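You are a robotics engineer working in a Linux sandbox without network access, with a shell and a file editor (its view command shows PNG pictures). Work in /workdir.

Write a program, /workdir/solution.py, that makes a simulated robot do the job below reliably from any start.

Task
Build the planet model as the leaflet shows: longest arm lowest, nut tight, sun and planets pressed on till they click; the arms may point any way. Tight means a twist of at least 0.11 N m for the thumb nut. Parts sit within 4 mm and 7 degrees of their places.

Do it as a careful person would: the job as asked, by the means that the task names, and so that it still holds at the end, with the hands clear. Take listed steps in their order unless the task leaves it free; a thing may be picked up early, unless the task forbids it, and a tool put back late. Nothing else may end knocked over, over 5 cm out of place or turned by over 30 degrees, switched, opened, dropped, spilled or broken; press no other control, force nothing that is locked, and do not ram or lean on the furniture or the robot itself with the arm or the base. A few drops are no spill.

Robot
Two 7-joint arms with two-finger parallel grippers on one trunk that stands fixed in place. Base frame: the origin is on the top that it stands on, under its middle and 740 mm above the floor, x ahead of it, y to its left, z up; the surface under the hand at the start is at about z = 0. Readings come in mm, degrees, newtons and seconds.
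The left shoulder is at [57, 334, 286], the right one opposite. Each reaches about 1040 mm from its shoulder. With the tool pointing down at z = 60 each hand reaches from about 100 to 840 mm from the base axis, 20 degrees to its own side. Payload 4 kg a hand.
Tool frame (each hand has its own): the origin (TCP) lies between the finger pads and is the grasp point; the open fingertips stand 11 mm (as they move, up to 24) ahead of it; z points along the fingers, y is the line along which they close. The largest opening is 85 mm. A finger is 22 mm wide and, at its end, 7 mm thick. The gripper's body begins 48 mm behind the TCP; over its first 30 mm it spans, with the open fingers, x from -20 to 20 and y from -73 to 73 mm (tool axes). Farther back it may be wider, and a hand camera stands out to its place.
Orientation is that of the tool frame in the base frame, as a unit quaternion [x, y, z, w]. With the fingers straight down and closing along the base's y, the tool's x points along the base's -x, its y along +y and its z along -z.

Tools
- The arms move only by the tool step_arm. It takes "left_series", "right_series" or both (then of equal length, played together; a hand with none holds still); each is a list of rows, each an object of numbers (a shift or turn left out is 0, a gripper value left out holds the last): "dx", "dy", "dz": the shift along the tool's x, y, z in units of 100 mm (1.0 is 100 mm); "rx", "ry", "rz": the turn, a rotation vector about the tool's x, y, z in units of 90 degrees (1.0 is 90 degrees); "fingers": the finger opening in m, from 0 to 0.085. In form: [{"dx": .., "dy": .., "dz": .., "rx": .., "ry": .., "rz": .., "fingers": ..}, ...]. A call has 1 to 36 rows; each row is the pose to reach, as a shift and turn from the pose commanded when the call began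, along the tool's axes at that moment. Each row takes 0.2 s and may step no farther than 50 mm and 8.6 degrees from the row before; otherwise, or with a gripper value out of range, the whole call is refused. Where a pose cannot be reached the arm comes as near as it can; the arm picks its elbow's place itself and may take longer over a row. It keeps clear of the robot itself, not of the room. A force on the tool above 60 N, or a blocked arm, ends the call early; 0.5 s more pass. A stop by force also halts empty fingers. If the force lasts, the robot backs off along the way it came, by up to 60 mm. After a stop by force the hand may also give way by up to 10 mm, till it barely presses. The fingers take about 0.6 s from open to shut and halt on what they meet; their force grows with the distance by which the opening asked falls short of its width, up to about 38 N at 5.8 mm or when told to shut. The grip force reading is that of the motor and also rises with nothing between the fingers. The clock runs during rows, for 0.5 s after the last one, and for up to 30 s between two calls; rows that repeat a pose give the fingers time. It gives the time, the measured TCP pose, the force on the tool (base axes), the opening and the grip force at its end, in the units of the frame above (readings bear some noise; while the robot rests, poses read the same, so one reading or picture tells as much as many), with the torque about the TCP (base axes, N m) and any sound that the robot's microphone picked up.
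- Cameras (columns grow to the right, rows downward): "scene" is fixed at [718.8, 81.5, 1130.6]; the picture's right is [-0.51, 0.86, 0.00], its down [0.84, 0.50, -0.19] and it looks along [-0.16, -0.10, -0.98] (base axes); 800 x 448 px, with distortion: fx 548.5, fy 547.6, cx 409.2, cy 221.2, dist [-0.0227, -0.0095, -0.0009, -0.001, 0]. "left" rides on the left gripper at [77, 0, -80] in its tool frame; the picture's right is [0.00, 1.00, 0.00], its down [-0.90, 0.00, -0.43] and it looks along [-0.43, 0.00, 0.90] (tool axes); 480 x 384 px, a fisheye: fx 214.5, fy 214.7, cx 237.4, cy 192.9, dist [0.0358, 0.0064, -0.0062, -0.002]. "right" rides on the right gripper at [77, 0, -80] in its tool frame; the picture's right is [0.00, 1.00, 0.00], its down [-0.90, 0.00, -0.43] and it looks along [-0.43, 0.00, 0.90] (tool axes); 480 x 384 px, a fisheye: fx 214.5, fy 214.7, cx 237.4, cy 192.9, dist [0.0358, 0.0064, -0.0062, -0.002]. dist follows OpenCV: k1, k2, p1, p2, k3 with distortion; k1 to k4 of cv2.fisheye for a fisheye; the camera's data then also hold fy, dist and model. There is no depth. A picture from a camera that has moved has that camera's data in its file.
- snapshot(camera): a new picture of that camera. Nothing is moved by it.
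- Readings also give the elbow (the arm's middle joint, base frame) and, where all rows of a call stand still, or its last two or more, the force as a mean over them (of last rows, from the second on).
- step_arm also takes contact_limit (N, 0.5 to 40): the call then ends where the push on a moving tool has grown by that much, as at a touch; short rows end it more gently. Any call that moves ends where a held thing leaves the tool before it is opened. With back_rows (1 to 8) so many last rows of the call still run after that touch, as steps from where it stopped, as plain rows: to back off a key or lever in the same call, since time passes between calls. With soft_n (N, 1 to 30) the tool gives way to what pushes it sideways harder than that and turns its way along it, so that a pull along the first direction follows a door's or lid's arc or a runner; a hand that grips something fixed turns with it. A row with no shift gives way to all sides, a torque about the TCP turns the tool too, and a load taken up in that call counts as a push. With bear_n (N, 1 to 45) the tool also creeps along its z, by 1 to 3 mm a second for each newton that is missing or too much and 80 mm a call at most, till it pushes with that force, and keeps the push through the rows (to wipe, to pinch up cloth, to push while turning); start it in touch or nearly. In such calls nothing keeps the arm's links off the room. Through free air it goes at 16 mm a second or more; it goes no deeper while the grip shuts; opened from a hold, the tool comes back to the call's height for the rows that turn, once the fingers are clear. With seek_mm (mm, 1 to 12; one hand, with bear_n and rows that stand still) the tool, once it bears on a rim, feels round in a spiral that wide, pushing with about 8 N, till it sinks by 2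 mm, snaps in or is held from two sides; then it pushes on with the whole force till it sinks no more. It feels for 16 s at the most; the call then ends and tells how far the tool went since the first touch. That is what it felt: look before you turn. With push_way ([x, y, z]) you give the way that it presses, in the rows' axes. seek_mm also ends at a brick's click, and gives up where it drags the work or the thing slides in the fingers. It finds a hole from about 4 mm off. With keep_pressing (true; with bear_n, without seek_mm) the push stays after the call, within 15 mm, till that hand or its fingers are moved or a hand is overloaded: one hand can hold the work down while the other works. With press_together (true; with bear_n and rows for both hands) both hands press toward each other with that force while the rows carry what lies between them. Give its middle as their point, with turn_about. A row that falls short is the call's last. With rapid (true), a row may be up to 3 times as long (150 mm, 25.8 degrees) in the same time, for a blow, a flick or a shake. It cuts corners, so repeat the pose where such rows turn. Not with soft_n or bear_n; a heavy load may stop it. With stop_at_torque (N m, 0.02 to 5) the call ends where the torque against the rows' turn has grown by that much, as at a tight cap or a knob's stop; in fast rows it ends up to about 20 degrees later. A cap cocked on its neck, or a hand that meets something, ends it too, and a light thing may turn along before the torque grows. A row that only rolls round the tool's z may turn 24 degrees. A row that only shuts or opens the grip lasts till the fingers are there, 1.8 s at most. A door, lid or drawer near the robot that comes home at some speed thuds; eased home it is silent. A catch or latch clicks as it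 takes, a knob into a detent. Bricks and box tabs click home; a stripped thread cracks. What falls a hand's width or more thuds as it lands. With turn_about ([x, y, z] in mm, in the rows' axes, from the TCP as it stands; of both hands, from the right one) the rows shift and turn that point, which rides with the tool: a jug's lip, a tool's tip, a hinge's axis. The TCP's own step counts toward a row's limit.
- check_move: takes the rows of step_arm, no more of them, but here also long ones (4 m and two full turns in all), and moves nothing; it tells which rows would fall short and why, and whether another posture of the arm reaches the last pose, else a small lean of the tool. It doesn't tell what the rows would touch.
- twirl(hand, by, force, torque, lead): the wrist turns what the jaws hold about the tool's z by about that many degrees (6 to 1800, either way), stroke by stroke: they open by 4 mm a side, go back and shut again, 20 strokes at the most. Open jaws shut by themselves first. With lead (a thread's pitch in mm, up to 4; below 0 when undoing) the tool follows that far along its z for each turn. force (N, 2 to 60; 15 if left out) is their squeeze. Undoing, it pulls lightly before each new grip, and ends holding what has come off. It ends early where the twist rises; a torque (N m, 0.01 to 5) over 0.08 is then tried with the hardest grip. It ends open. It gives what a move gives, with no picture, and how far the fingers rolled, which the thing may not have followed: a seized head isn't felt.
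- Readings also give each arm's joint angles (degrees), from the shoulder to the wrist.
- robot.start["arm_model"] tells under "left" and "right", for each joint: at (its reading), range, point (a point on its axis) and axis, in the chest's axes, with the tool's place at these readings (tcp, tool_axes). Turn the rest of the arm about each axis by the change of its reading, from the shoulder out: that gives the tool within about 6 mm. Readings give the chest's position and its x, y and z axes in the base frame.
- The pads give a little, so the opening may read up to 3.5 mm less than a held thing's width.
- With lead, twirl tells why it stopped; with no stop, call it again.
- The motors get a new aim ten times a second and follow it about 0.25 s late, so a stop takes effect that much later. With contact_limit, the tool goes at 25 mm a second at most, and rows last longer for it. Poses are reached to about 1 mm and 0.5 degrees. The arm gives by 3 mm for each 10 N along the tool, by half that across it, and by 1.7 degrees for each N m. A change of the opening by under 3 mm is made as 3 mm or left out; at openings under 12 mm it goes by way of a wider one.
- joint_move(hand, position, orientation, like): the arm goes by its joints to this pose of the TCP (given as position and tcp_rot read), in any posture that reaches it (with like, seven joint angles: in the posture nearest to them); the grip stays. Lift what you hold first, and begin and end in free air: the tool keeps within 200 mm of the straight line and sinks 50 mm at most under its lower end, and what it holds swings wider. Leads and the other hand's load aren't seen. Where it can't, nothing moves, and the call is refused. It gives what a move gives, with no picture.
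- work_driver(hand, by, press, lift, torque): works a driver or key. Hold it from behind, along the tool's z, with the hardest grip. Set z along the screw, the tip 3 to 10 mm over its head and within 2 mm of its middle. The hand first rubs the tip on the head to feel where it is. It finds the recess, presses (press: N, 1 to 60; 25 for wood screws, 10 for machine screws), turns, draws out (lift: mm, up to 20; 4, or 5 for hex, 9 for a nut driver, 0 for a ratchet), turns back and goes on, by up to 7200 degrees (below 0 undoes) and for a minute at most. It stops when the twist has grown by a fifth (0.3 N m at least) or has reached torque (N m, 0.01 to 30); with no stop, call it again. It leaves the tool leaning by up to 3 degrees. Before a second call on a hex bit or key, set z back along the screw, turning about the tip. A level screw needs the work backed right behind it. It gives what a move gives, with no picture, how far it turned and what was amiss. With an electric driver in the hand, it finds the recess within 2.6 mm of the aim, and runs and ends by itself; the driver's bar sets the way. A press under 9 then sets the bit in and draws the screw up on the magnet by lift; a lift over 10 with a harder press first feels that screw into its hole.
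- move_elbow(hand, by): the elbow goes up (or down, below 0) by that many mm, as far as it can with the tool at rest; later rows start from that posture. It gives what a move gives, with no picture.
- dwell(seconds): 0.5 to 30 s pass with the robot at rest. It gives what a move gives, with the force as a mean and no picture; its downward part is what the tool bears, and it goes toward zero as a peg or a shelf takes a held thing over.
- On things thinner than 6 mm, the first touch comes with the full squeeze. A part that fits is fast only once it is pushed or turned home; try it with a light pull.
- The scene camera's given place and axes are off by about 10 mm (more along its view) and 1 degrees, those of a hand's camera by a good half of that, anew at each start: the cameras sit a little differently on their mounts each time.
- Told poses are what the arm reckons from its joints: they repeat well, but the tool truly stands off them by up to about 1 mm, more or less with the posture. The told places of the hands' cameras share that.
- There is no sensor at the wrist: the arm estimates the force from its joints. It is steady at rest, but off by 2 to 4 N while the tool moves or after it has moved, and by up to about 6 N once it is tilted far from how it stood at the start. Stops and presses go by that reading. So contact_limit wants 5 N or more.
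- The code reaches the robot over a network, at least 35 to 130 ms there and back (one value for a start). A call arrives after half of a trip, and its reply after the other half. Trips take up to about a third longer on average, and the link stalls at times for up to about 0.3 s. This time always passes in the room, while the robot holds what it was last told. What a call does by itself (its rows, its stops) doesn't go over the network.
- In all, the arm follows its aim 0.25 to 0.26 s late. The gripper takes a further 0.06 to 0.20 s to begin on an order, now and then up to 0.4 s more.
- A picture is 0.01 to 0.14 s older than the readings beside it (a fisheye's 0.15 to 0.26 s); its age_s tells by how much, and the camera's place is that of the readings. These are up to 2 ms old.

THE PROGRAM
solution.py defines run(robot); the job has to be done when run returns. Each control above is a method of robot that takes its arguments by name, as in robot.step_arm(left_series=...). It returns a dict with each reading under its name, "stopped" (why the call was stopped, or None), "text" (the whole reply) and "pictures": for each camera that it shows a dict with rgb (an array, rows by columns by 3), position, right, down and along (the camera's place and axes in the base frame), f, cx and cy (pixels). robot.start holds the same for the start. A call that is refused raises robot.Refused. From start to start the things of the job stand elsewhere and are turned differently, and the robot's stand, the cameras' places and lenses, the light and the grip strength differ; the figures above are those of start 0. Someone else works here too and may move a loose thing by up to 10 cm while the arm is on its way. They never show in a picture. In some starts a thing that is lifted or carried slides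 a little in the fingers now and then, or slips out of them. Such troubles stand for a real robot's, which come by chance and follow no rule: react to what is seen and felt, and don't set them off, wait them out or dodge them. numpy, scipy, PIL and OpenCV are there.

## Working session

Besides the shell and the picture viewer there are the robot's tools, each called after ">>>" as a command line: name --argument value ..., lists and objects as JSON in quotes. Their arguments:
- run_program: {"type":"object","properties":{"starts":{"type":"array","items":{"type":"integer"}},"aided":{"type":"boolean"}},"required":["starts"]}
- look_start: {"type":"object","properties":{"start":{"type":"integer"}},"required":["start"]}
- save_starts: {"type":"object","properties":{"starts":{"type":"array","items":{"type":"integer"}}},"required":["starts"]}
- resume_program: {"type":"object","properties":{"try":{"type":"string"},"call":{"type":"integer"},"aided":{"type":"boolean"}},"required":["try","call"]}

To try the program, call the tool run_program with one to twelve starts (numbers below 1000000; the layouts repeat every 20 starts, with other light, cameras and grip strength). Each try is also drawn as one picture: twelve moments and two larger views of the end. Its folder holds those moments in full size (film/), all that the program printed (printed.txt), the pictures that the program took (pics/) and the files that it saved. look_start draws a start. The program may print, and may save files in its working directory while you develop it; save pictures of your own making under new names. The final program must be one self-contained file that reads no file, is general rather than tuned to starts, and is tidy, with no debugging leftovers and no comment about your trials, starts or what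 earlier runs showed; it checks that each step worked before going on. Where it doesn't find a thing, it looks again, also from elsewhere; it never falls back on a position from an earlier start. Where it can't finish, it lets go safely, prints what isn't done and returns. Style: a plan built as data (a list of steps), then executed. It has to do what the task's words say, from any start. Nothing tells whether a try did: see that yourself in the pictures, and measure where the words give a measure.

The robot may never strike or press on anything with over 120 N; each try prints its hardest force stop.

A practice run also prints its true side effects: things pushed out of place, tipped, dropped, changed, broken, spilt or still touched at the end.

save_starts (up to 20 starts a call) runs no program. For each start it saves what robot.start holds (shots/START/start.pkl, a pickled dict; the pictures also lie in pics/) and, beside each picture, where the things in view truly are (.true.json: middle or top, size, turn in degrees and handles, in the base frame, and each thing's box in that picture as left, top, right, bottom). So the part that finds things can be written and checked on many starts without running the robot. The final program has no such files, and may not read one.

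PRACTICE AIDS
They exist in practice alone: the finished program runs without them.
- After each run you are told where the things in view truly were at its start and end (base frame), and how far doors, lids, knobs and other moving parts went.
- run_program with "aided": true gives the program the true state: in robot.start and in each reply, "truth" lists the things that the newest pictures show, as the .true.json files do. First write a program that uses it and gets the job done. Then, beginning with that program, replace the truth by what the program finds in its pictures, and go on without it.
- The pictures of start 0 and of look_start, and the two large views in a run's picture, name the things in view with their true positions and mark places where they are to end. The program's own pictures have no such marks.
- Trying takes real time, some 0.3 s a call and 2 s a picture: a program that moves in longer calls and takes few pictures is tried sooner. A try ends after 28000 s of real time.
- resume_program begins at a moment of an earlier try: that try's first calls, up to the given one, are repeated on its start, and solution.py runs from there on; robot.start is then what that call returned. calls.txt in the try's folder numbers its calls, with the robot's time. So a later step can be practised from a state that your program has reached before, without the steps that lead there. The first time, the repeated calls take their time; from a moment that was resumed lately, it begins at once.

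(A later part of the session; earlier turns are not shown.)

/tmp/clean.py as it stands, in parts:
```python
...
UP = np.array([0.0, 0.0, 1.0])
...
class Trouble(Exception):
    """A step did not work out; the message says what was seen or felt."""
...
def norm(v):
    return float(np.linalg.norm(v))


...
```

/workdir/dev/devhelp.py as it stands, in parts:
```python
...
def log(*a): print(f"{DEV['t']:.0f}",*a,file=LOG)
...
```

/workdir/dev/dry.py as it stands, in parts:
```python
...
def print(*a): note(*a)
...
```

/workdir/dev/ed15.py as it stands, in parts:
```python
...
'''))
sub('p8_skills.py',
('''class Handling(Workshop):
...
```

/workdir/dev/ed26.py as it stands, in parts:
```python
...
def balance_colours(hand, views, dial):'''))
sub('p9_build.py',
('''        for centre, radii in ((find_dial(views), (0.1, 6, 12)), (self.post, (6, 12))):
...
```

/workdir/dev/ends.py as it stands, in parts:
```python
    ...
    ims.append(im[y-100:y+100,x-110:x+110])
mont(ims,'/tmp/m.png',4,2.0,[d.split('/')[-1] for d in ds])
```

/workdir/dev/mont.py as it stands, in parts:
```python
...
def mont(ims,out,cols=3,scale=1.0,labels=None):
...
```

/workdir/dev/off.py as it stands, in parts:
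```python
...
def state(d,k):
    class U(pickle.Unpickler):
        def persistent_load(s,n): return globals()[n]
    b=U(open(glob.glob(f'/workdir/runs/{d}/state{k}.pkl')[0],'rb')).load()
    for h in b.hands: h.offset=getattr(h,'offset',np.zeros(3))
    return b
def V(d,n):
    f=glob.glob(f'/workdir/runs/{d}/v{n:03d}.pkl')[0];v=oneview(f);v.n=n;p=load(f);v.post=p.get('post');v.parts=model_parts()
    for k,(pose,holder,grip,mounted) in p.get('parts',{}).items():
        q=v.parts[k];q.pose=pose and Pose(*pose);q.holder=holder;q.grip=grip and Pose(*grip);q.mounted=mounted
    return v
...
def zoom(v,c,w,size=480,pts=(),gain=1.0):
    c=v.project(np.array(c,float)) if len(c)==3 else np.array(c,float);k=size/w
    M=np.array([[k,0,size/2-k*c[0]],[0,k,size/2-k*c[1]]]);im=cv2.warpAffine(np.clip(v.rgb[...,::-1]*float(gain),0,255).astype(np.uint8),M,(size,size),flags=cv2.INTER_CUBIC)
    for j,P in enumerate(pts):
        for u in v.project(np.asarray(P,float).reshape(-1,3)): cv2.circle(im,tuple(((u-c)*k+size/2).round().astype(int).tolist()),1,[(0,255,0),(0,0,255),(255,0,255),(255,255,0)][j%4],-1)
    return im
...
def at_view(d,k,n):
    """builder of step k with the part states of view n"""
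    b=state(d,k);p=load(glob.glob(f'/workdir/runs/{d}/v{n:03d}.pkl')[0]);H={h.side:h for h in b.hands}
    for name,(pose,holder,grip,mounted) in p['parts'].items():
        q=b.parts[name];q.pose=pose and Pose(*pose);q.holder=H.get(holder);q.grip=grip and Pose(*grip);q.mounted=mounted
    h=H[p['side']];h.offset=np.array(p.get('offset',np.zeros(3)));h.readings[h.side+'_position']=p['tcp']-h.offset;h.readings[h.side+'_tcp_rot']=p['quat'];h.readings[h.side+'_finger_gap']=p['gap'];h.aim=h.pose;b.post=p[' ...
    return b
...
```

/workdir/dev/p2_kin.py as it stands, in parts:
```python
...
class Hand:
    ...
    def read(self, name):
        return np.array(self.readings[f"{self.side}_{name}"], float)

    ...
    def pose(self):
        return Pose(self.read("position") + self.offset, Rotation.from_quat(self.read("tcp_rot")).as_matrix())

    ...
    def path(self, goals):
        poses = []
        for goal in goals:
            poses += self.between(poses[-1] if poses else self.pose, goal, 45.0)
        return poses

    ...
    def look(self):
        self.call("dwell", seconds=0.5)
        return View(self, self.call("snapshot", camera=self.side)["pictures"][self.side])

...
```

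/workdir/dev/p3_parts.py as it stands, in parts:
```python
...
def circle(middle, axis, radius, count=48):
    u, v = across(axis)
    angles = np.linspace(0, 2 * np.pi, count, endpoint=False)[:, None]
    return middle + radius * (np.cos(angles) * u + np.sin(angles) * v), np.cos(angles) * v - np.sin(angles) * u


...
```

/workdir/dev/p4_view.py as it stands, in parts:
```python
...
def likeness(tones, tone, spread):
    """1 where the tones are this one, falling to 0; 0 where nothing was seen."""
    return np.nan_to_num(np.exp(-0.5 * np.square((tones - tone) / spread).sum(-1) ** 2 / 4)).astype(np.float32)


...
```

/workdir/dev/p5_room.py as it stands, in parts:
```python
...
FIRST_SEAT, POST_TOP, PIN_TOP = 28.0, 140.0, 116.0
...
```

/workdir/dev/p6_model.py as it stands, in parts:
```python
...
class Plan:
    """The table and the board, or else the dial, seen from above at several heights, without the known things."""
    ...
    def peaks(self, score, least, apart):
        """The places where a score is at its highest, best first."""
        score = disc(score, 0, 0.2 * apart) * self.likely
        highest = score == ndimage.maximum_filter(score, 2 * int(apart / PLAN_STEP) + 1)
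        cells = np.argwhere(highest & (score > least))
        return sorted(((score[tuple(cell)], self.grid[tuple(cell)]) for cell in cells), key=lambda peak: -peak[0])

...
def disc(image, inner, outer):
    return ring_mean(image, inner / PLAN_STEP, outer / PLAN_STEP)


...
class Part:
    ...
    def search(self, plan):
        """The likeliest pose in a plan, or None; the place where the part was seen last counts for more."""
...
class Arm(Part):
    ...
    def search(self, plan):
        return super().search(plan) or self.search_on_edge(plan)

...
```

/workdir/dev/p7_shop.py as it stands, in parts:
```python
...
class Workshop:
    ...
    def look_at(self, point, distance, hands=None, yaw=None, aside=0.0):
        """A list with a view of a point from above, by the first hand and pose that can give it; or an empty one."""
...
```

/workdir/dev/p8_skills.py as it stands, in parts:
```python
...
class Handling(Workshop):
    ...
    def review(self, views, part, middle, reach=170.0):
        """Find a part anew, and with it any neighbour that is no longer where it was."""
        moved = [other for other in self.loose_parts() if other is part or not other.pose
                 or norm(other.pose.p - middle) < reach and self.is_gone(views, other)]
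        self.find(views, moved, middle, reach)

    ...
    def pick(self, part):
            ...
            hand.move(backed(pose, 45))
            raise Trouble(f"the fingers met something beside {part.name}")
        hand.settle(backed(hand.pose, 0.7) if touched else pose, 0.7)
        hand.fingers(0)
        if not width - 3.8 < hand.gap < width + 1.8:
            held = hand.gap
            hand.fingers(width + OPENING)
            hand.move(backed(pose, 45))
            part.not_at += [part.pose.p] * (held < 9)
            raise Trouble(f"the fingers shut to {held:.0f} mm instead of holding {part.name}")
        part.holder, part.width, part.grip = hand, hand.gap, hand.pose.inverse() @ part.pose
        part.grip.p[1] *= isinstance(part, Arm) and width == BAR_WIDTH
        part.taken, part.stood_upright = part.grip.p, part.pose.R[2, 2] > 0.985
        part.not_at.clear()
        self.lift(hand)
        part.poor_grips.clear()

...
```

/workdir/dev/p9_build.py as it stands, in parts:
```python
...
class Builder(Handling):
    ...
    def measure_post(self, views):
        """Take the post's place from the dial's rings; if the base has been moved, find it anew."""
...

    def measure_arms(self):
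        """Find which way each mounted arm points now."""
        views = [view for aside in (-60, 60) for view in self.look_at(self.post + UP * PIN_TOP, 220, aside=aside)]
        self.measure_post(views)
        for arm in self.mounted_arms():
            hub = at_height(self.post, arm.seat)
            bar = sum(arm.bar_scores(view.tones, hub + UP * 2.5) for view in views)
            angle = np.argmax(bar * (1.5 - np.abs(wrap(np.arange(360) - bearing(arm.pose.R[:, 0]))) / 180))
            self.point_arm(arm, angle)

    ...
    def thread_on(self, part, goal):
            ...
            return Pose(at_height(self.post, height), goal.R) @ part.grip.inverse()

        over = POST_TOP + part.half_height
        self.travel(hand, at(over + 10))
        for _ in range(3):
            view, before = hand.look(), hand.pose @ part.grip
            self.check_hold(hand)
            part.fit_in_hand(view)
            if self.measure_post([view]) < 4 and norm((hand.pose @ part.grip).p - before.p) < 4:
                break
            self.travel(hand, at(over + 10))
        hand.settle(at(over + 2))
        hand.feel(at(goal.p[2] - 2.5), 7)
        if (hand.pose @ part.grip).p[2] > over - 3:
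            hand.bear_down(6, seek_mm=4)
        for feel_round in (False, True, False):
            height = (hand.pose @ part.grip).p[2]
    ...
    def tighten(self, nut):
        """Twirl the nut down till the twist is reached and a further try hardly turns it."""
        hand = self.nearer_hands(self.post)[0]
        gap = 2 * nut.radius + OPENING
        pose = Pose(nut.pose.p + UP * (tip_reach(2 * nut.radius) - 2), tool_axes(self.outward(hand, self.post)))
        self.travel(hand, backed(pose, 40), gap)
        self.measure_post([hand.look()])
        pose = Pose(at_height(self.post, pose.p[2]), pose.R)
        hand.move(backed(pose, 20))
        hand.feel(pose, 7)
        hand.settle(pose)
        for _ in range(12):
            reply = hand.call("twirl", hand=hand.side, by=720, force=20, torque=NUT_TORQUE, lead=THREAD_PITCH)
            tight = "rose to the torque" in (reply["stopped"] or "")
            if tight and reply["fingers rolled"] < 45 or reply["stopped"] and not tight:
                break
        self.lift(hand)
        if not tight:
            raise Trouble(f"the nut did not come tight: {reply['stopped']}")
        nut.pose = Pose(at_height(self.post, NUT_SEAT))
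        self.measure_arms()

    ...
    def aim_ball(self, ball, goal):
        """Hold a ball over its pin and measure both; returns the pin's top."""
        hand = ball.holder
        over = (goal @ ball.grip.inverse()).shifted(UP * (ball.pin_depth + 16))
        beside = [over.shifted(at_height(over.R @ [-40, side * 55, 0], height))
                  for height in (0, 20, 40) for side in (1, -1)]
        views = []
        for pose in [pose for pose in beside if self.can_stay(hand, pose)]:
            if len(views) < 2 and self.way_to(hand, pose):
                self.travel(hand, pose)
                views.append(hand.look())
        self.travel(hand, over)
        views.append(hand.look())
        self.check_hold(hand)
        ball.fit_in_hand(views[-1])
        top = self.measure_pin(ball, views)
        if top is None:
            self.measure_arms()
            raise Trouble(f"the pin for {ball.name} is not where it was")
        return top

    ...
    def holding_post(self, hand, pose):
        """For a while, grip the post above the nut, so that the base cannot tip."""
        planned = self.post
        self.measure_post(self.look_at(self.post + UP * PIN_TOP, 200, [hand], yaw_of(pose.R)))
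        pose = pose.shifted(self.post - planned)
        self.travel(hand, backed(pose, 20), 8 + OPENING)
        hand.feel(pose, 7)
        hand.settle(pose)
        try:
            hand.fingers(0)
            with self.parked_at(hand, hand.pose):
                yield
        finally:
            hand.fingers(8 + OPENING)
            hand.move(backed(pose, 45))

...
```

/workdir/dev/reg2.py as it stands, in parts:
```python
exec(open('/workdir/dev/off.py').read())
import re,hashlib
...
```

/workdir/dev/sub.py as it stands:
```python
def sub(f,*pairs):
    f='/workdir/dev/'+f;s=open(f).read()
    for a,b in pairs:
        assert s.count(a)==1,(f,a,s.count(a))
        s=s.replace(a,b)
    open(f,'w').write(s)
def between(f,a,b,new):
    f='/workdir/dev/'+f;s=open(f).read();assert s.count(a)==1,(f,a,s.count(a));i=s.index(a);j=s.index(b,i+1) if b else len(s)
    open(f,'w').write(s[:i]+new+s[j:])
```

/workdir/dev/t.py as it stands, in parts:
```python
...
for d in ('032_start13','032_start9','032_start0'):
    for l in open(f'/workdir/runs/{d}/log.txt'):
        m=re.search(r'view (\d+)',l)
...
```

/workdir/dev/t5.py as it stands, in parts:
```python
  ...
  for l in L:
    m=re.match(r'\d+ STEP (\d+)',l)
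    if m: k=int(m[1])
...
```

```bash
cd /workdir/dev; cat > ed27.py <<'EOF'
from sub import *
sub('p9_build.py',
('''    def measure_arms(self):
''','''    def check_post(self, views):
        """Measure the post before working at it; a base that has been moved far calls for a new approach."""
        moved = self.measure_post(views)
        if moved > 10:
            self.measure_arms()
            raise Trouble("the base has been moved")
        return moved

    def measure_arms(self):
'''),
('if self.measure_post([view]) < 4','if self.check_post([view]) < 4'),
('        self.measure_post([hand.look()])\n','        self.check_post([hand.look()])\n'),
('        self.measure_post(self.look_at(self.post + UP * PIN_TOP, 200','        self.check_post(self.look_at(self.post + UP * PIN_TOP, 200'),
('''        if top is None:
            self.measure_arms()''','''        if top is None or norm((top - goal.p)[:2]) > 12:
            self.measure_arms()'''))
sub('p8_skills.py',
('''* (held < 9)
''','''* (held < 9 and len(part.poor_grips) > 1)
'''))
EOF
python3 ed27.py
cat > /tmp/peg.py <<'EOF'
exec(open('/workdir/dev/off.py').read())
import re
old=Plan.pegs;keep=[]
def newpegs(self):
    tones = self.tones(6)
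    seen = disc(np.isfinite(tones[..., 0]).astype(np.float32), 6.5, 9.5)
    on_mat = disc(likeness(tones, (-0.15, 0, 0), (0.6, 0.08, 0.08)), 6.5, 9.5) / np.maximum(seen, 0.45)
    score = disc(likeness(tones, (-0.15, 0.25, -0.25), (0.6, 0.13, 0.16)), 0, 2) * on_mat ** 3
    return [(s,spot) for s, spot in self.peaks(score, 0.15, 6) if spot[2] > 0]
def hook(self):
    a=old(self);keep[:]=[a,newpegs(self)];return a
Plan.pegs=hook
ims=[];n=0
for d in sorted(glob.glob('/workdir/runs/'+sys.argv[1])):
    d=os.path.basename(d);k=0;done=set()
    for l in open(f'/workdir/runs/{d}/log.txt'):
        m=re.search(r'STEP (\d+)',l)
        if m:k=int(m[1])
        m=re.search(r'= locate\s+(.*) -> \[([v\d ]+)\]',l)
        if not m or m[1] in done: continue
        done.add(m[1]);n+=1
        ns=[int(x[1:]) for x in m[2].split()];b=at_view(d,k,ns[-1]);views=[V(d,x) for x in ns];part=b.parts[m[1]]
        if not part.pose: continue
        mid=part.pose.p;b.review(views,part,mid)
        for s,spot in keep[1]:
            if norm((spot-mid)[:2])<70 and (not len(keep[0]) or np.linalg.norm(keep[0][:,:2]-spot[:2],axis=1).min()>4):
                im=zoom(views[0],spot+UP*6,50,160,gain=1.2);cv2.circle(im,(80,80),2,(0,255,0),-1);cv2.putText(im,'%s %.2f'%(d[-3:],s),(2,14),0,.5,(255,255,255),1);ims.append((s,im))
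print(n,len(ims));ims.sort(key=lambda e:-e[0])
mont([i for _,i in ims][:84],'/tmp/m.png',12)
EOF
OMP_NUM_THREADS=2 python3 /tmp/peg.py '044_*' && echo ok
```

```text
218 450
ok
```

```bash
cd /workdir/dev; ls -la /tmp/m.png; cat /tmp/peg.py; wc -l p[0-9]*_*.py
```

```text
-rw-r--r-- 1 agent agent 2295089 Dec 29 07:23 /tmp/m.png
exec(open('/workdir/dev/off.py').read())
import re
old=Plan.pegs;keep=[]
def newpegs(self):
    tones = self.tones(6)
    seen = disc(np.isfinite(tones[..., 0]).astype(np.float32), 6.5, 9.5)
    on_mat = disc(likeness(tones, (-0.15, 0, 0), (0.6, 0.08, 0.08)), 6.5, 9.5) / np.maximum(seen, 0.45)
    score = disc(likeness(tones, (-0.15, 0.25, -0.25), (0.6, 0.13, 0.16)), 0, 2) * on_mat ** 3
    return [(s,spot) for s, spot in self.peaks(score, 0.15, 6) if spot[2] > 0]
def hook(self):
    a=old(self);keep[:]=[a,newpegs(self)];return a
Plan.pegs=hook
ims=[];n=0
for d in sorted(glob.glob('/workdir/runs/'+sys.argv[1])):
    d=os.path.basename(d);k=0;done=set()
    for l in open(f'/workdir/runs/{d}/log.txt'):
        m=re.search(r'STEP (\d+)',l)
        if m:k=int(m[1])
        m=re.search(r'= locate\s+(.*) -> \[([v\d ]+)\]',l)
        if not m or m[1] in done: continue
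        done.add(m[1]);n+=1
        ns=[int(x[1:]) for x in m[2].split()];b=at_view(d,k,ns[-1]);views=[V(d,x) for x in ns];part=b.parts[m[1]]
        if not part.pose: continue
        mid=part.pose.p;b.review(views,part,mid)
        for s,spot in keep[1]:
            if norm((spot-mid)[:2])<70 and (not len(keep[0]) or np.linalg.norm(keep[0][:,:2]-spot[:2],axis=1).min()>4):
                im=zoom(views[0],spot+UP*6,50,160,gain=1.2);cv2.circle(im,(80,80),2,(0,255,0),-1);cv2.putText(im,'%s %.2f'%(d[-3:],s),(2,14),0,.5,(255,255,255),1);ims.append((s,im))
print(n,len(ims));ims.sort(key=lambda e:-e[0])
mont([i for _,i in ims][:84],'/tmp/m.png',12)
   136 p1_geom.py
   202 p2_kin.py
    76 p3_parts.py
   184 p4_view.py
   172 p5_room.py
   465 p6_model.py
   207 p7_shop.py
   307 p8_skills.py
   517 p9_build.py
  2266 total
```

View /tmp/m.png

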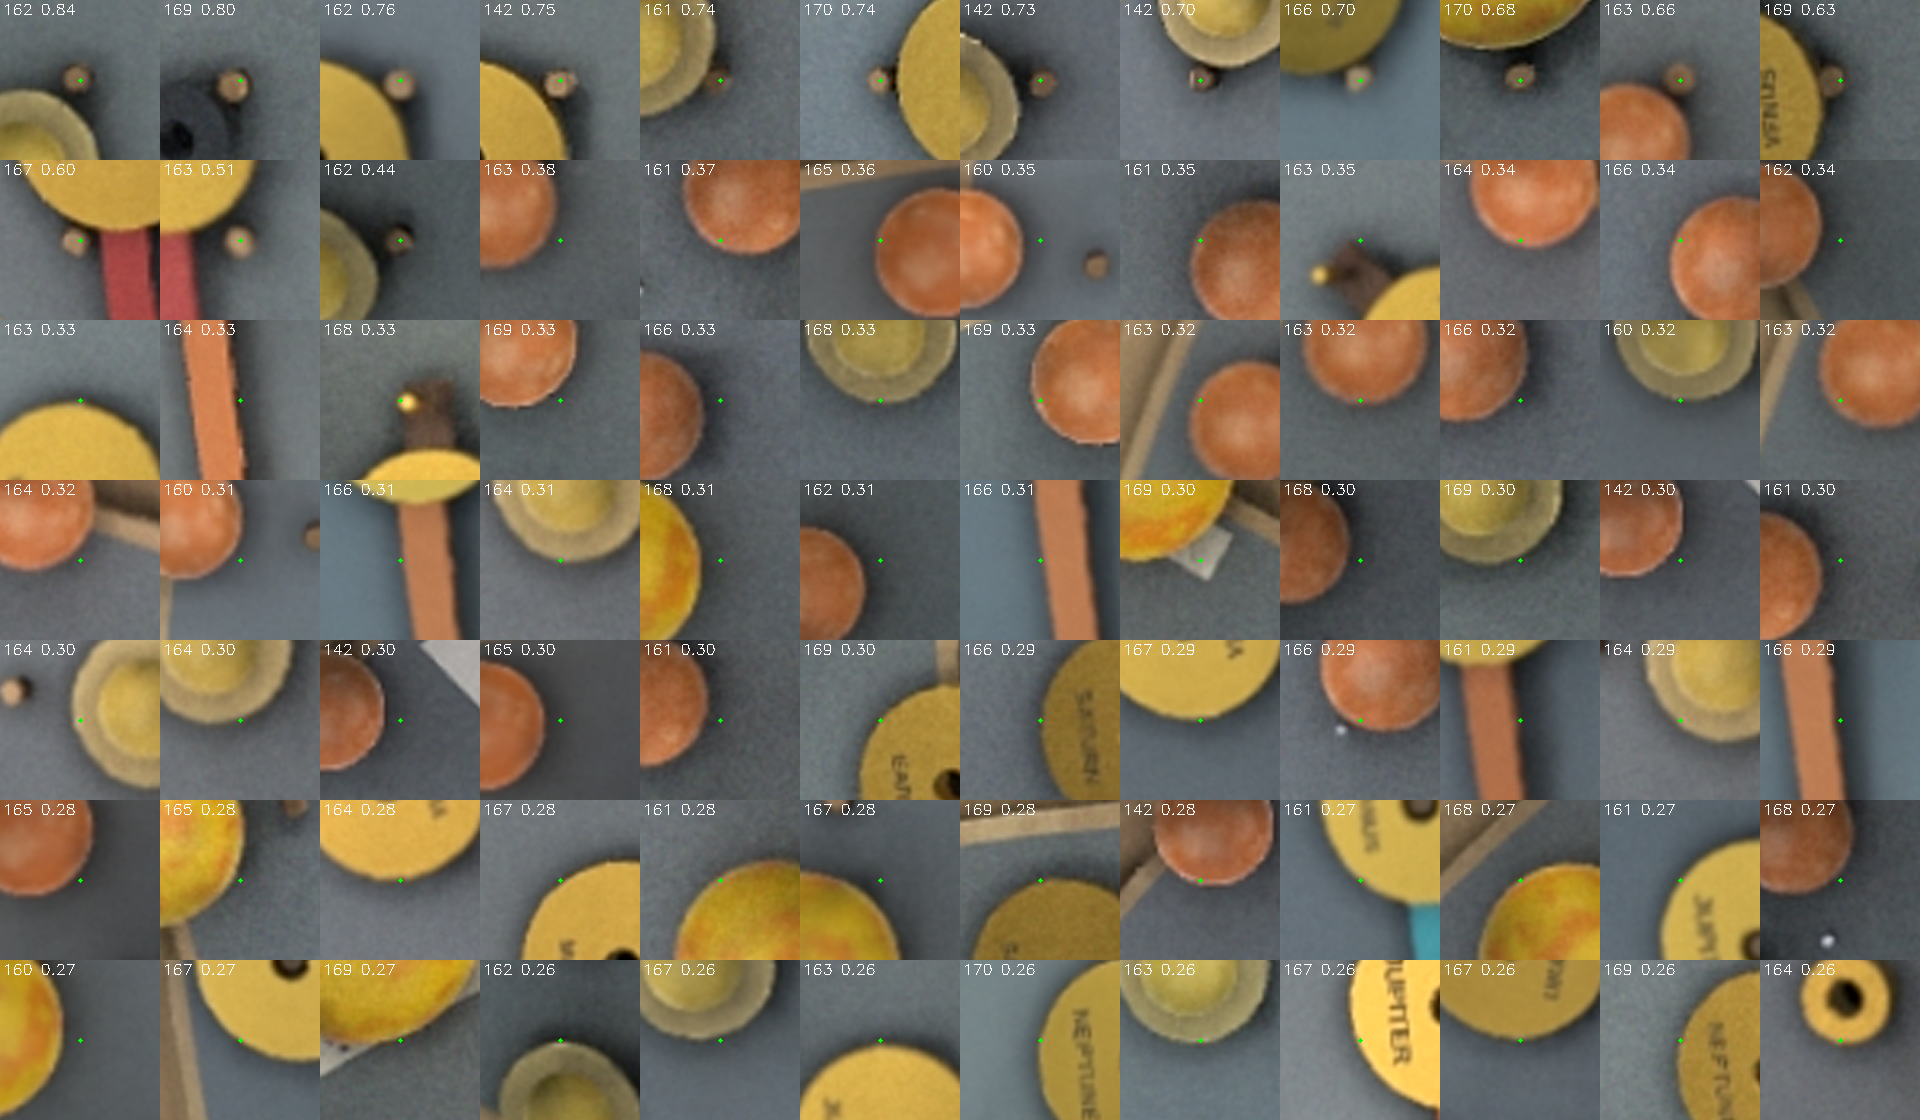

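```bash
cd /workdir/dev; cat p6_model.py
```

```text
# ---------------------------------------------------------------- the model's parts, and finding them

HUB_RADIUS, HUB_HEIGHT, BAR_WIDTH = 25.0, 9.1, 12.0
COLLAR_SEAT = FIRST_SEAT + 8 * HUB_HEIGHT + 6.0
NUT_SEAT, THREAD_LENGTH, THREAD_PITCH = COLLAR_SEAT + 13.0, 6.0, 1.0
GRIP_PITCHES = (0, -10, 10, -20, 20, -32, 32, -45, 45, 60)
PLAN_STEP = 1.5
CLEAR_CONTRAST = (0.35, 0.15, 0.2)


class Plan:
    """The table and the board, or else the dial, seen from above at several heights, without the known things."""

    def __init__(self, views, room, known, middle, reach, dial=None):
        self.views = [view.without(np.concatenate([known, room.leaflet_filling()])) for view in views]
        self.bench, middle = room.bench, room.bench.to_local(middle)[:2]
        self.low = np.maximum(middle - reach, np.maximum(room.table[0], -room.board[:2] - 260) - 30)
        self.grid = plan_grid(room.bench, self.low, np.minimum(middle + reach, room.table[1] + 30), PLAN_STEP, 0.0)
        self.grid[..., 2] = room.floor_height(self.grid)
        local = room.bench.to_local(self.grid)[..., :2]
        off_board = (np.abs(local) - room.board[:2]).max(-1)
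        on_table = ((local > room.table[0]) & (local < room.table[1])).all(-1)
        self.room, self.likely = room, on_table * np.interp(off_board, (140, 200), (1.0, 0.6))
        self.free, self.pictures = (room.wall_distance(self.grid) > 0).astype(np.uint8), {}
        if dial is not None:
            self.grid[..., 2] = DIAL_TOP
            self.likely = 0.8 * (np.linalg.norm(self.grid[..., :2] - dial[:2], axis=-1) < DIAL_RADIUS)

    def pixels(self, points):
        return (self.bench.to_local(points)[..., :2] - self.low)[..., ::-1] / PLAN_STEP

    def tones(self, height):
        if height not in self.pictures:
            self.pictures[height] = plan_picture(self.views, self.grid + UP * height, 330)
        return np.where(self.free[..., None], self.pictures[height], np.float32("nan"))

    def peaks(self, score, least, apart):
        """The places where a score is at its highest, best first."""
        score = disc(score, 0, 0.2 * apart) * self.likely
        highest = score == ndimage.maximum_filter(score, 2 * int(apart / PLAN_STEP) + 1)
        cells = np.argwhere(highest & (score > least))
        return sorted(((score[tuple(cell)], self.grid[tuple(cell)]) for cell in cells), key=lambda peak: -peak[0])

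    def floors(self, spot):
        """The heights on which a thing at this spot may rest: at the board's edge, the table and the board."""
        return {spot[2]} if spot[2] > BOARD_TOP else {self.room.floor_height(spot, margin) for margin in (-8, 8)}

    def pegs(self):
        """Small things that stand on the mat, as balls."""
        tones = self.tones(4)
        middle, round_it = seen_mean(tones, 0, 2), seen_mean(tones, 6.5, 9.5)
        on_mat = disc(likeness(tones, (-0.15, 0, 0), (0.5, 0.08, 0.08)), 6.5, 9.5)
        score = contrast(middle, round_it) * np.isfinite(middle[..., 0]) * on_mat ** 3
        return np.reshape([[*(spot + UP * 4), 4.0] for _, spot in self.peaks(score, 0.4, 6) if spot[2] > 0], (-1, 4))

    def take_out(self, part):
        for ball in part.filling():
            cv2.circle(self.free, whole_numbers(self.pixels(ball[:3])), round(ball[3] / PLAN_STEP + 1), 0, -1)


def disc(image, inner, outer):
    return ring_mean(image, inner / PLAN_STEP, outer / PLAN_STEP)


def seen_mean(tones, inner, outer):
    seen = disc(np.isfinite(tones).astype(np.float32), inner, outer)
    return disc(np.nan_to_num(tones), inner, outer) / np.where(seen > 0.4, seen, np.float32("nan"))


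def all_round(image, distance):
    """Twelve copies of a plan's picture, shifted this far in all directions."""
    shifts = whole_numbers(circle(np.zeros(3), UP, distance / PLAN_STEP, 12)[0][:, :2])
    return [np.roll(image, shift, (0, 1)) for shift in shifts]


def contrast(a, b):
    """From 0 for equal tones towards 1 for clearly different ones."""
    return np.tanh(np.nan_to_num(np.linalg.norm((a - b) / CLEAR_CONTRAST, axis=-1), nan=0.6))


def ring_filling(radius, size, count):
    return np.column_stack([circle(np.zeros(3), UP, radius, count)[0], np.full(count, size)])


def seen_share(views, points, tone, spread):
    """How much these points have a tone in the views, and the share of them that is visible."""
    tones = np.concatenate([view.tones(points(view.eye)) for view in views])
    visible = np.isfinite(tones[:, 0])
    return likeness(tones, tone, spread).sum() / max(visible.sum(), 1), visible.mean()


class Part:
    """A piece of the model. Its frame lies in the middle of its body, with z along its hole."""

    hole, leeway, least_sure = 0.0, (4, 4, 3, 0.01, 0.01, 0.01), 0.27
    leeway_in_hand = (0.5, 0.15, 0.7, 0.01, 0.01, 0.01)

    def __init__(self, name, radius, half_height, tone, spread):
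        self.name, self.radius, self.half_height, self.tone, self.spread = name, radius, half_height, tone, spread
        self.balls, self.depth = np.array([[0, 0, 0, radius]]), min(half_height - 1.5, 9.0)
        self.pose = self.last_seen = self.holder = self.grip = self.taken = self.width = None
        self.mounted = self.clicked = self.stood_upright = False
        self.not_at, self.poor_grips = [], []

    def filling(self, pose=None):
        """Balls (x, y, z, radius) that fill the part."""
        return np.column_stack([(pose or self.pose).to_world(self.balls[:, :3]), self.balls[:, 3]])

    def colour(self, views, pose):
        """How much of the part's colour is at a pose, and how much of that place the views show."""
        return seen_share(views, lambda eye: circle(pose.p, eye - pose.p, 0.55 * self.radius, 16)[0],
                          self.tone, self.spread)

    def shows_at(self, views, pose):
        colour, seen = self.colour(views, pose)
        return seen > 0.15 and colour > 0.25

    def match(self, plan):
        """How much each place of the plan has this part's colour and hole, and differs from all that is round it."""
        rim_height = self.half_height * (2 if self.hole else 1)
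        tones = plan.tones(min((9, 13, 24), key=lambda height: abs(height - rim_height)))
        body = (self.hole and self.hole + 1.5, 0.8 * self.radius)
        inside, near = seen_mean(tones, *body), seen_mean(tones, 0, 2)
        apart = np.sort([contrast(beside, inside) for beside in all_round(near, self.radius + 3.5)], 0)[1:4].mean(0)
        blurred = 0.85 * likeness(tones, 0.65 * np.array(self.tone), self.spread) * (self.radius < 10)
        score = disc(np.maximum(likeness(tones, self.tone, self.spread), blurred), *body) * apart
        return score * np.clip(0.6 + 0.6 * np.nan_to_num(inside - near)[..., 0], 0.6, 1) if self.hole else score

    def candidates(self, plan):
        return [(score, Pose(at_height(spot, floor + self.half_height)))
                for score, spot in plan.peaks(self.match(plan), 0.2, self.radius) for floor in plan.floors(spot)]

    def ways_to_lie(self, pose):
        return [pose]

    def fit_once(self, views, pose, reaches):
        return fit_pose(views, self.outline, pose, self.leeway, reaches)

    def fit(self, views, pose):
        """The part's pose from its outline, beginning with each way in which it may lie there."""
        best, chosen = 0.0, pose
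        for guess in self.ways_to_lie(pose):
            fitted, quality = self.fit_once(views, guess, (6, 4, 2.5))
            if quality > best + 0.02:
                best, chosen = quality, fitted
            if best > 0.85:
                break
        return self.fit_once(views, chosen, (2.5, 1.5))

    def search(self, plan):
        """The likeliest pose in a plan, or None; the place where the part was seen last counts for more."""
        sure, chosen, last = self.least_sure, None, self.last_seen
        candidates = [(score * (1.4 if last is not None and norm(rough.p - last) < 12 else 1), rough)
                      for score, rough in self.candidates(plan)
                      if all(norm(rough.p - spot) > 10 for spot in self.not_at)]
        for score, rough in sorted(candidates, key=lambda entry: -entry[0])[:8]:
            if score > sure:
                pose, quality = self.fit(best_views(plan.views, rough.p, 3), rough)
                if score * quality > sure:
                    sure, chosen = score * quality, pose
        return chosen

    def fit_in_hand(self, view):
        """Correct how the part sits between the fingers: near where it was taken, unless it has slid."""
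        guess, spread = view.tool @ Pose(self.taken, self.grip.R), np.r_[self.leeway_in_hand, 30 / self.radius]
        pose, quality = fit_pose([view], self.outline, guess, spread, (5, 3, 2, 1.5), view.tool.R)
        if quality < 0.55 or norm(pose.p - guess.p) > 1.3:
            tries = [fit_pose([view], self.outline, guess.shifted(view.tool.R[:, 2] * slid),
                              spread * (2.5, 1, 4, 1, 1, 1, 1), (7, 4, 2.5, 1.5), view.tool.R) for slid in (0, 5)]
            pose, quality = max(tries + [(pose, quality - 0.03)], key=lambda entry: entry[1])
            if quality > 0.3:
                self.taken = view.tool.to_local(pose.p)
        if quality > 0.3:
            self.grip = view.tool.inverse() @ pose
        return quality

    def hole_axes(self):
        return [self.pose.R[:, 2]]

    def grips(self):
        """Ways to take the part as (cost, the tool's pose, width), the fingers as nearly along its hole as can be."""
        for axis in self.hole_axes():
            for yaw, pitch in itertools.product([*range(0, 360, 15), bearing(axis), bearing(-axis)], GRIP_PITCHES):
                R = tool_axes(yaw, pitch)
                left_over = angle_between(axis, -R[:, 2]) + 60 * abs(axis @ R[:, 1])
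                for depth, offset in itertools.product(sorted({self.depth, 3.5, 1.0}), (0, -3, 3, -6, 6)):
                    tcp = self.pose.p - R @ [offset, 0, tip_reach(2 * self.radius) - depth]
                    cost = (left_over + 0.25 * abs(pitch) + 0.25 * offset ** 2
                            + 1.5 * (self.depth - depth) + 20 * (depth < 3))
                    yield cost, Pose(tcp, R), 2 * self.radius


class Ball(Part):
    """The socket opens towards -z."""

    socket_doubt = 16.0  # degrees by which the socket's direction may be misjudged

    def __init__(self, name, radius, tone, spread, socket=2.3, pin_depth=6.0):
        super().__init__(name, radius, radius - 0.3, tone, spread)
        self.body, self.socket, self.pin_depth = radius, socket, pin_depth

    @property
    def rise(self):
        """How high the mounted ball's middle is over the top of its pin."""
        return self.half_height - self.pin_depth

    def outline(self, eye):
        return sphere_outline(np.zeros(3), self.radius, eye)

    def shows_at(self, views, pose):
        """The colour alone does not tell: the bar under a planet has it too."""
        colour, seen = self.colour(views, pose)
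        leeway = (1.5, 1.5, 1.5, 0.01, 0.01, 0.01)
        return seen > 0.15 and colour * fit_pose(views, self.outline, pose, leeway, (5, 3, 2, 1.5))[1] > 0.33

    def middle_from_below(self, view, guess):
        """Where the other hand's camera sees the held ball; the two hands disagree by a few millimetres."""
        def body(eye):
            return sphere_outline(np.zeros(3), self.body, eye)

        starts = [guess, *circle(guess, view.eye - guess, 2.5, 6)[0]]
        fits = [fit_pose([view.uncovered()], body, Pose(start), (2, 2, 2, 0.01, 0.01, 0.01), (6, 4, 3, 2))
                for start in starts]
        return max(fits, key=lambda fit: fit[1])[0].p

    def find_socket(self, views, middle):
        """The direction from the ball's middle to a dark spot of the socket's size, or None where none is seen."""
        directions, sunk = all_directions(1500), self.body - (1.8 if self.holder else 0.5)
        apart = np.arccos(np.clip(directions @ directions.T, -1, 1)) * sunk / self.socket
        spot, round_it, points = apart < 0.75, (apart > 1.3) & (apart < 2.0), middle + sunk * directions
        darkness, weights = np.zeros(len(points)), np.full(len(points), 0.05)
        for view in views:
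            facing = (unit(view.eye - points) * directions).sum(1)
            light = (view.uncovered() if self.holder else view).tones(points)[:, 0]
            seen = np.isfinite(light) & (facing > 0.25)
            inside, outside = (area @ np.where(seen, light, 0) / np.maximum(area @ seen.astype(float), 1)
                               for area in (spot, round_it))
            weight = facing.clip(0) ** 2 * (spot @ seen.astype(float) > 0.7 * spot.sum(1))
            darkness, weights = darkness + weight * (outside - inside), weights + weight
        darkness /= weights
        if darkness.max() < (0.75 if self.holder else 0.4):
            return None
        return unit(((darkness - 0.7 * darkness.max()).clip(0) * (apart[darkness.argmax()] < 1.5)) @ directions)


class RingedBall(Ball):
    """Saturn: the radius is that of the ring."""

    leeway, leeway_in_hand, socket_doubt = (4, 4, 3, 10, 10, 0.01), (0.5, 0.15, 0.7, 0.01, 4, 0.01), 5.5

    def __init__(self, name, radius, tone, spread):
        super().__init__(name, radius, tone, spread)
        self.body, self.half_height = 12.0, 11.7
        self.balls = np.concatenate([[[0, 0, 0, self.body]], ring_filling(radius - 2.5, 2.5, 24)])

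    def outline(self, eye):
        rim = arc(np.zeros(3), UP, self.radius, eye, 180 if abs(unit(eye)[2]) > 0.65 else 135, 48)
        return joined(rim, arc(np.zeros(3), eye, self.body, UP * eye[2] + 1e-3, 75, 16))

    def ways_to_lie(self, pose):
        return [pose] + [Pose(pose.p, turn(25 * heading(angle))) for angle in range(0, 360, 60)]


class Ring(Part):
    """The collar or the nut; either way up will do."""

    hole, leeway, least_sure = 4.5, (4, 4, 3, 12, 12, 12), 0.13
    leeway_in_hand = (0.6, 0.15, 0.8, 0.5, 4, 0.01)

    def __init__(self, name, radius, half_height, seat, tone, spread):
        super().__init__(name, radius, half_height, tone, spread)
        self.seat, self.balls = seat, ring_filling(radius - half_height + 1, half_height, 10)

    def outline(self, eye):
        return drum_outline(self.radius, self.half_height, self.hole, eye)

    def match(self, plan):
        """A ring's rim may melt into its shadow; its hole, darker than all round it, tells it as well."""
        tones = plan.tones(13)
        light = np.nan_to_num(seen_mean(tones, 0, 2)[..., 0], nan=0.0)
        darker = np.sort(all_round(light, self.hole + 3), 0)[1] - light
        colour = disc(likeness(tones, self.tone, self.spread), self.hole + 1.5, 0.8 * self.radius)
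        return np.maximum(super().match(plan), colour * np.clip(darker / 0.4, 0, 1))

    def ways_to_lie(self, pose):
        leaning = [Pose(pose.p + UP * 2, turn(30 * heading(angle))) for angle in range(0, 360, 45)]
        on_edge = [Pose(pose.p + UP * (self.radius - self.half_height), turn(90 * heading(angle)))
                   for angle in range(0, 180, 30)]
        return [pose] + leaning + on_edge

    def fit_once(self, views, pose, reaches):
        """A flat ring stays flat. The fit counts for less if it leans, or if the hole does not show dark."""
        flat, dark = pose.R[2, 2] > 0.9999, []
        pose, quality = fit_pose(views, self.outline, pose, Part.leeway if flat else self.leeway, reaches)
        for view in views:
            facing = unit(pose.to_local(view.eye))[2]
            face = pose.to_world(UP * math.copysign(self.half_height, facing))
            hole, rim = (view.tones(circle(face, pose.R[:, 2], radius, 12)[0])[:, 0].mean() for radius in (2, 7.5))
            dark.append(np.clip((rim - hole) / 0.4, 0, 1) if abs(facing) > 0.4 else 0.6)
        return pose, quality * (0.5 + 0.5 * np.mean(np.nan_to_num(dark, nan=0.6))) * (1.0 if flat else 0.88)

    def shows_at(self, views, pose):
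        leeway = (1, 1, 1.5, 0.01, 0.01, 0.01)
        return super().shows_at(views, pose) and fit_pose(views, self.outline, pose, leeway, (3, 2, 1.5))[1] > 0.44

    def hole_axes(self):
        return [axis for axis in (self.pose.R[:, 2], -self.pose.R[:, 2]) if axis[2] > -0.3]


class Arm(Part):
    """The bar runs along x; at its end the riser carries the pin for the planet."""

    hole, leeway, least_sure = 4.5, (4, 4, 4, 8, 8, 4), 0.18
    leeway_in_hand = (0.7, 0.5, 1.0, 2, 5, 2)

    def __init__(self, name, level, reach, tone, spread):
        super().__init__(name, HUB_RADIUS, HUB_HEIGHT / 2, (0.1, 0.25, -0.76), (0.7, 0.08, 0.15))
        self.reach, self.bar_tone, self.bar_spread = reach, tone, spread
        self.seat = FIRST_SEAT + (level + 0.5) * HUB_HEIGHT
        self.pin = np.array([reach, 0, PIN_TOP - self.seat])
        bar = [(x, y, 0, 3) for x in np.arange(reach + 3, HUB_RADIUS, -5) for y in (-3, 3)]
        riser = [(reach, 0, z, 3) for z in np.arange(self.pin[2] - 3, 3, -4)]
        self.balls = np.concatenate([ring_filling(20.5, 4.5, 22), ring_filling(12, 4.5, 10), bar, riser])

    def bar_outline(self, eye, start):
        end = self.reach + 5
        return joined(*(line((start, y, z), (end, y, z), int(min(end - start, 100) / 3))
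                        for y in (-6, 6) for z in [-2.5 if eye[1] * y > 36 else 2.5]))

    def hub_outline(self, eye):
        return drum_outline(HUB_RADIUS - 0.25, self.half_height - 0.3, self.hole, eye)

    def outline(self, eye):
        return joined(self.hub_outline(eye), self.bar_outline(eye, HUB_RADIUS + 3))

    def pin_outline(self, eye):
        """The pin, the riser and the bar's end, counted from the pin's top."""
        foot, cap, root = -UP * 6, -UP * 2, -UP * min(self.pin[2] - 4, 50)
        points, directions = self.bar_outline(eye + self.pin, max(HUB_RADIUS + 3, self.reach - 30))
        return joined(rod_outline(root, foot, 3, eye, int(norm(root - foot) / 3)),
                      rod_outline(foot + UP, cap, 2, eye, 4), arc(cap, eye - cap, 2, UP, 80, 12),
                      (points - self.pin, directions))

    def whole_outline(self, eye):
        points, directions = self.pin_outline(eye - self.pin)
        return joined(self.outline(eye), (points + self.pin, directions))

    def colour(self, views, pose):
        hub = circle(pose.p, pose.R[:, 2], 0.55 * HUB_RADIUS, 16)[0]
        return seen_share(views, lambda eye: hub, self.tone, self.spread)

    def bar_colour(self, views, pose):
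        bar = pose.to_world(line((HUB_RADIUS + 3, 0, 2.5), (self.reach + 4, 0, 2.5), 30)[0])
        return seen_share(views, lambda eye: bar, self.bar_tone, self.bar_spread)

    def shows_at(self, views, pose):
        colour, seen = self.bar_colour(views, pose)
        return seen > 0.15 and colour > 0.25

    def ways_to_lie(self, pose):
        return [pose] + [Pose(at_height(pose.p, height), turn(14 * heading(angle)) @ pose.R)
                         for height in (11, 19) for angle in range(0, 360, 90)]

    def pin_shows(self, views, pose):
        """How well the views show brass where the pin would be."""
        near_pin = plan_grid(pose @ Pose(self.pin), (-3, -3), (4, 4), 1, -2).reshape(-1, 3)
        return np.mean([np.sort(likeness(view.tones(near_pin), self.tone, (0.7, 0.12, 0.25)))[-5:] for view in views])

    def fit(self, views, pose):
        """A shadow on the wood may pass for a short bar, but it has no brass pin on it."""
        fits = [super().fit(views, pose)]
        if self.reach > 2 * HUB_RADIUS:
            return fits[0]
        if self.pin_shows(views, fits[0][0]) < 0.8:
            spun = (fits[0][0] @ Pose(np.zeros(3), turn(UP * angle)) for angle in range(0, 360, 4))
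            fits.append(super().fit(views, max(spun, key=lambda guess: self.pin_shows(views, guess))))
        fits = [(fitted, quality * (0.6 + 0.4 * self.pin_shows(views, fitted))) for fitted, quality in fits]
        return max(fits, key=lambda fit: fit[1])

    def search(self, plan):
        return super().search(plan) or self.search_on_edge(plan)

    def search_on_edge(self, plan):
        """An arm that has tipped stands on its hub's rim: fit the hub, then try the bar all round it, both ways up."""
        brass, sure, chosen = disc(likeness(plan.tones(24), self.tone, (0.9, 0.15, 0.25)), 0, 20), 0.3, None
        spins = [flip @ turn(UP * angle) for flip in (np.eye(3), POINTING_DOWN) for angle in range(0, 360, 2)]

        def paint(pose):
            return self.bar_colour(views, pose)[0] * self.pin_shows(views, pose)

        for _, spot in plan.peaks(brass, 0.25, HUB_RADIUS)[:3]:
            views = best_views(plan.views, spot, 3)
            hubs = [fit_pose(views, self.hub_outline, Pose(spot + UP * HUB_RADIUS, turn(90 * heading(angle))),
                             (6, 6, 2, 6, 6, 12), (9, 6, 4, 2.5)) for angle in range(0, 180, 15)]
            hub = max(hubs, key=lambda fit: fit[1])[0]
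            for guess in sorted((Pose(hub.p, hub.R @ spin) for spin in spins), key=paint)[-6:]:
                pose, quality = fit_pose(views, self.whole_outline, guess, self.leeway, (6, 4, 2.5, 1.5))
                if quality * paint(pose) > sure:
                    sure, chosen = quality * paint(pose), pose
        return chosen

    def bar_scores(self, tones_at, hub):
        """For each whole degree of heading, how much a bar of this arm's colour stands out there."""
        along = np.linspace(HUB_RADIUS + 4, self.reach + 4, 30)
        lines = np.array([[(x, y, 0) for x in along] for y in (-3, 3, -10, 10)])
        seen = tones_at(hub + np.array([lines @ turn(UP * angle).T for angle in range(360)]))
        edges = likeness(seen[:, :2], self.bar_tone, self.bar_spread) * contrast(seen[:, :2], seen[:, 2:]) ** 2
        return np.sqrt(edges.mean(-1).prod(1))

    def candidates(self, plan):
        """Brass hubs, each with the headings in which this arm's bar may leave it."""
        tones, found = seen_mean(plan.tones(9), 0, 1), []
        for score, spot in plan.peaks(self.match(plan), 0.25, HUB_RADIUS):
            bar = self.bar_scores(lambda points: sample(tones, plan.pixels(points), np.nan), spot)
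            for angle in np.flatnonzero((bar == ndimage.maximum_filter1d(bar, 31, mode="wrap")) & (bar > 0.15)):
                found.append((score * bar[angle], Pose(spot + UP * self.half_height, turn(UP * angle))))
        return sorted(found, key=lambda entry: -entry[0])

    def grips(self):
        return self.flat_grips() if self.pose.R[2, 2] > 0.6 else self.edge_grips()

    def edge_grips(self):
        """By the hub's two faces, near its top."""
        for side, pitch in itertools.product((90, -90), GRIP_PITCHES):
            R = tool_axes(bearing(self.pose.R[:, 2]) + side, pitch)
            yield abs(pitch) / 2, backed(Pose(self.pose.p, R), tip_reach(HUB_HEIGHT) + 8), HUB_HEIGHT

    def flat_grips(self):
        """By the bar with the camera over the hub, or by the hub's rim; the tool follows the arm's tilt if it can."""
        tilt = rotvec_of(turn_onto(self.pose.R[:, 2], UP))
        post = self.pose.to_world(line((0, 0, 0), UP * (POST_TOP - self.seat), 25)[0])
        places = [(abs(x - 47) / 2, (x, 0, 0), 180, BAR_WIDTH) for x in (47, 40, 55, 70) if x < self.reach - 24]
        places += [(self.reach / 4 + abs(yaw) / 15, (0, 0, 0), yaw, 2 * HUB_RADIUS) for yaw in range(-180, 180, 15)]
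        leans = [(level, 0) for level in ((0, 0.5, 1) if norm(tilt) > 2 else (0,))]
        leans += [(0, pitch) for pitch in (12, -12, 24, -24)]
        for (cost, place, yaw, width), (level, pitch), depth in itertools.product(places, leans, (3.5, 2.5, 1.5)):
            R = turn(level * tilt) @ self.pose.R @ tool_axes(yaw, pitch)
            tip = self.pose.to_world(place) + self.pose.R[:, 2] * (11 * math.sin(math.radians(abs(pitch))) - depth)
            tool, boxes = Pose(tip - R[:, 2] * tip_reach(width), R), gripper_boxes(width)
            meets_post = box_distance(tool.to_local(post)[:, None], boxes[:, :3], boxes[:, 3:]).min() < 7.5
            bite = depth - width / 2 * abs(R[:, 1] @ self.pose.R[:, 2])  # how deep the shallower finger reaches
            if bite > -1:
                yield cost + level * norm(tilt) + 1.5 * abs(pitch) + 8 * (3.5 - bite) + 60 * meets_post, tool, width


def model_parts():
    """All parts by name, the easiest to tell first."""
    planets = {  # radius, its pin's distance from the post, tone, spread of the tone
        "Neptune": (10.3, 205, (-0.1, 0.14, 0.68), (0.7, 0.15, 0.2)),
        "Uranus": (10.3, 181, (0.1, -0.64, 0.0), (0.7, 0.2, 0.12)),
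        "Saturn": (19.8, 150, (0.2, 0.21, -0.68), (0.7, 0.08, 0.2)),
        "Jupiter": (15.3, 116, (0.1, 0.53, -0.47), (0.7, 0.12, 0.15)),
        "Mars": (7.8, 92, (-0.2, 0.83, -0.08), (0.7, 0.25, 0.15)),
        "Earth": (9.3, 73, (-0.15, -0.44, 0.35), (0.7, 0.2, 0.4)),
        "Venus": (8.6, 54, (0.55, 0.07, -0.04), (0.45, 0.08, 0.1)),
        "Mercury": (7.3, 36, (-0.55, 0.31, -0.24), (0.5, 0.08, 0.11))}
    parts = [Arm(f"{name} arm", level, *planet[1:]) for level, (name, planet) in enumerate(planets.items())]
    parts += [Ball("sun", 24.0, (0.1, 0.35, -1.05), (0.7, 0.18, 0.25), socket=4.0, pin_depth=13.0)]
    parts += [(RingedBall if name == "Saturn" else Ball)(name, radius, tone, spread)
              for name, (radius, _, tone, spread) in planets.items()]
    parts[-1:-1] = [Ring("collar", 10.8, 6.0, COLLAR_SEAT, (-0.05, 0.24, -0.68), (0.7, 0.08, 0.16)),
                    Ring("nut", 13.6, 7.0, NUT_SEAT + THREAD_LENGTH, (-0.7, 0.03, 0.02), (0.5, 0.07, 0.08))]
    return {part.name: part for part in parts}
```

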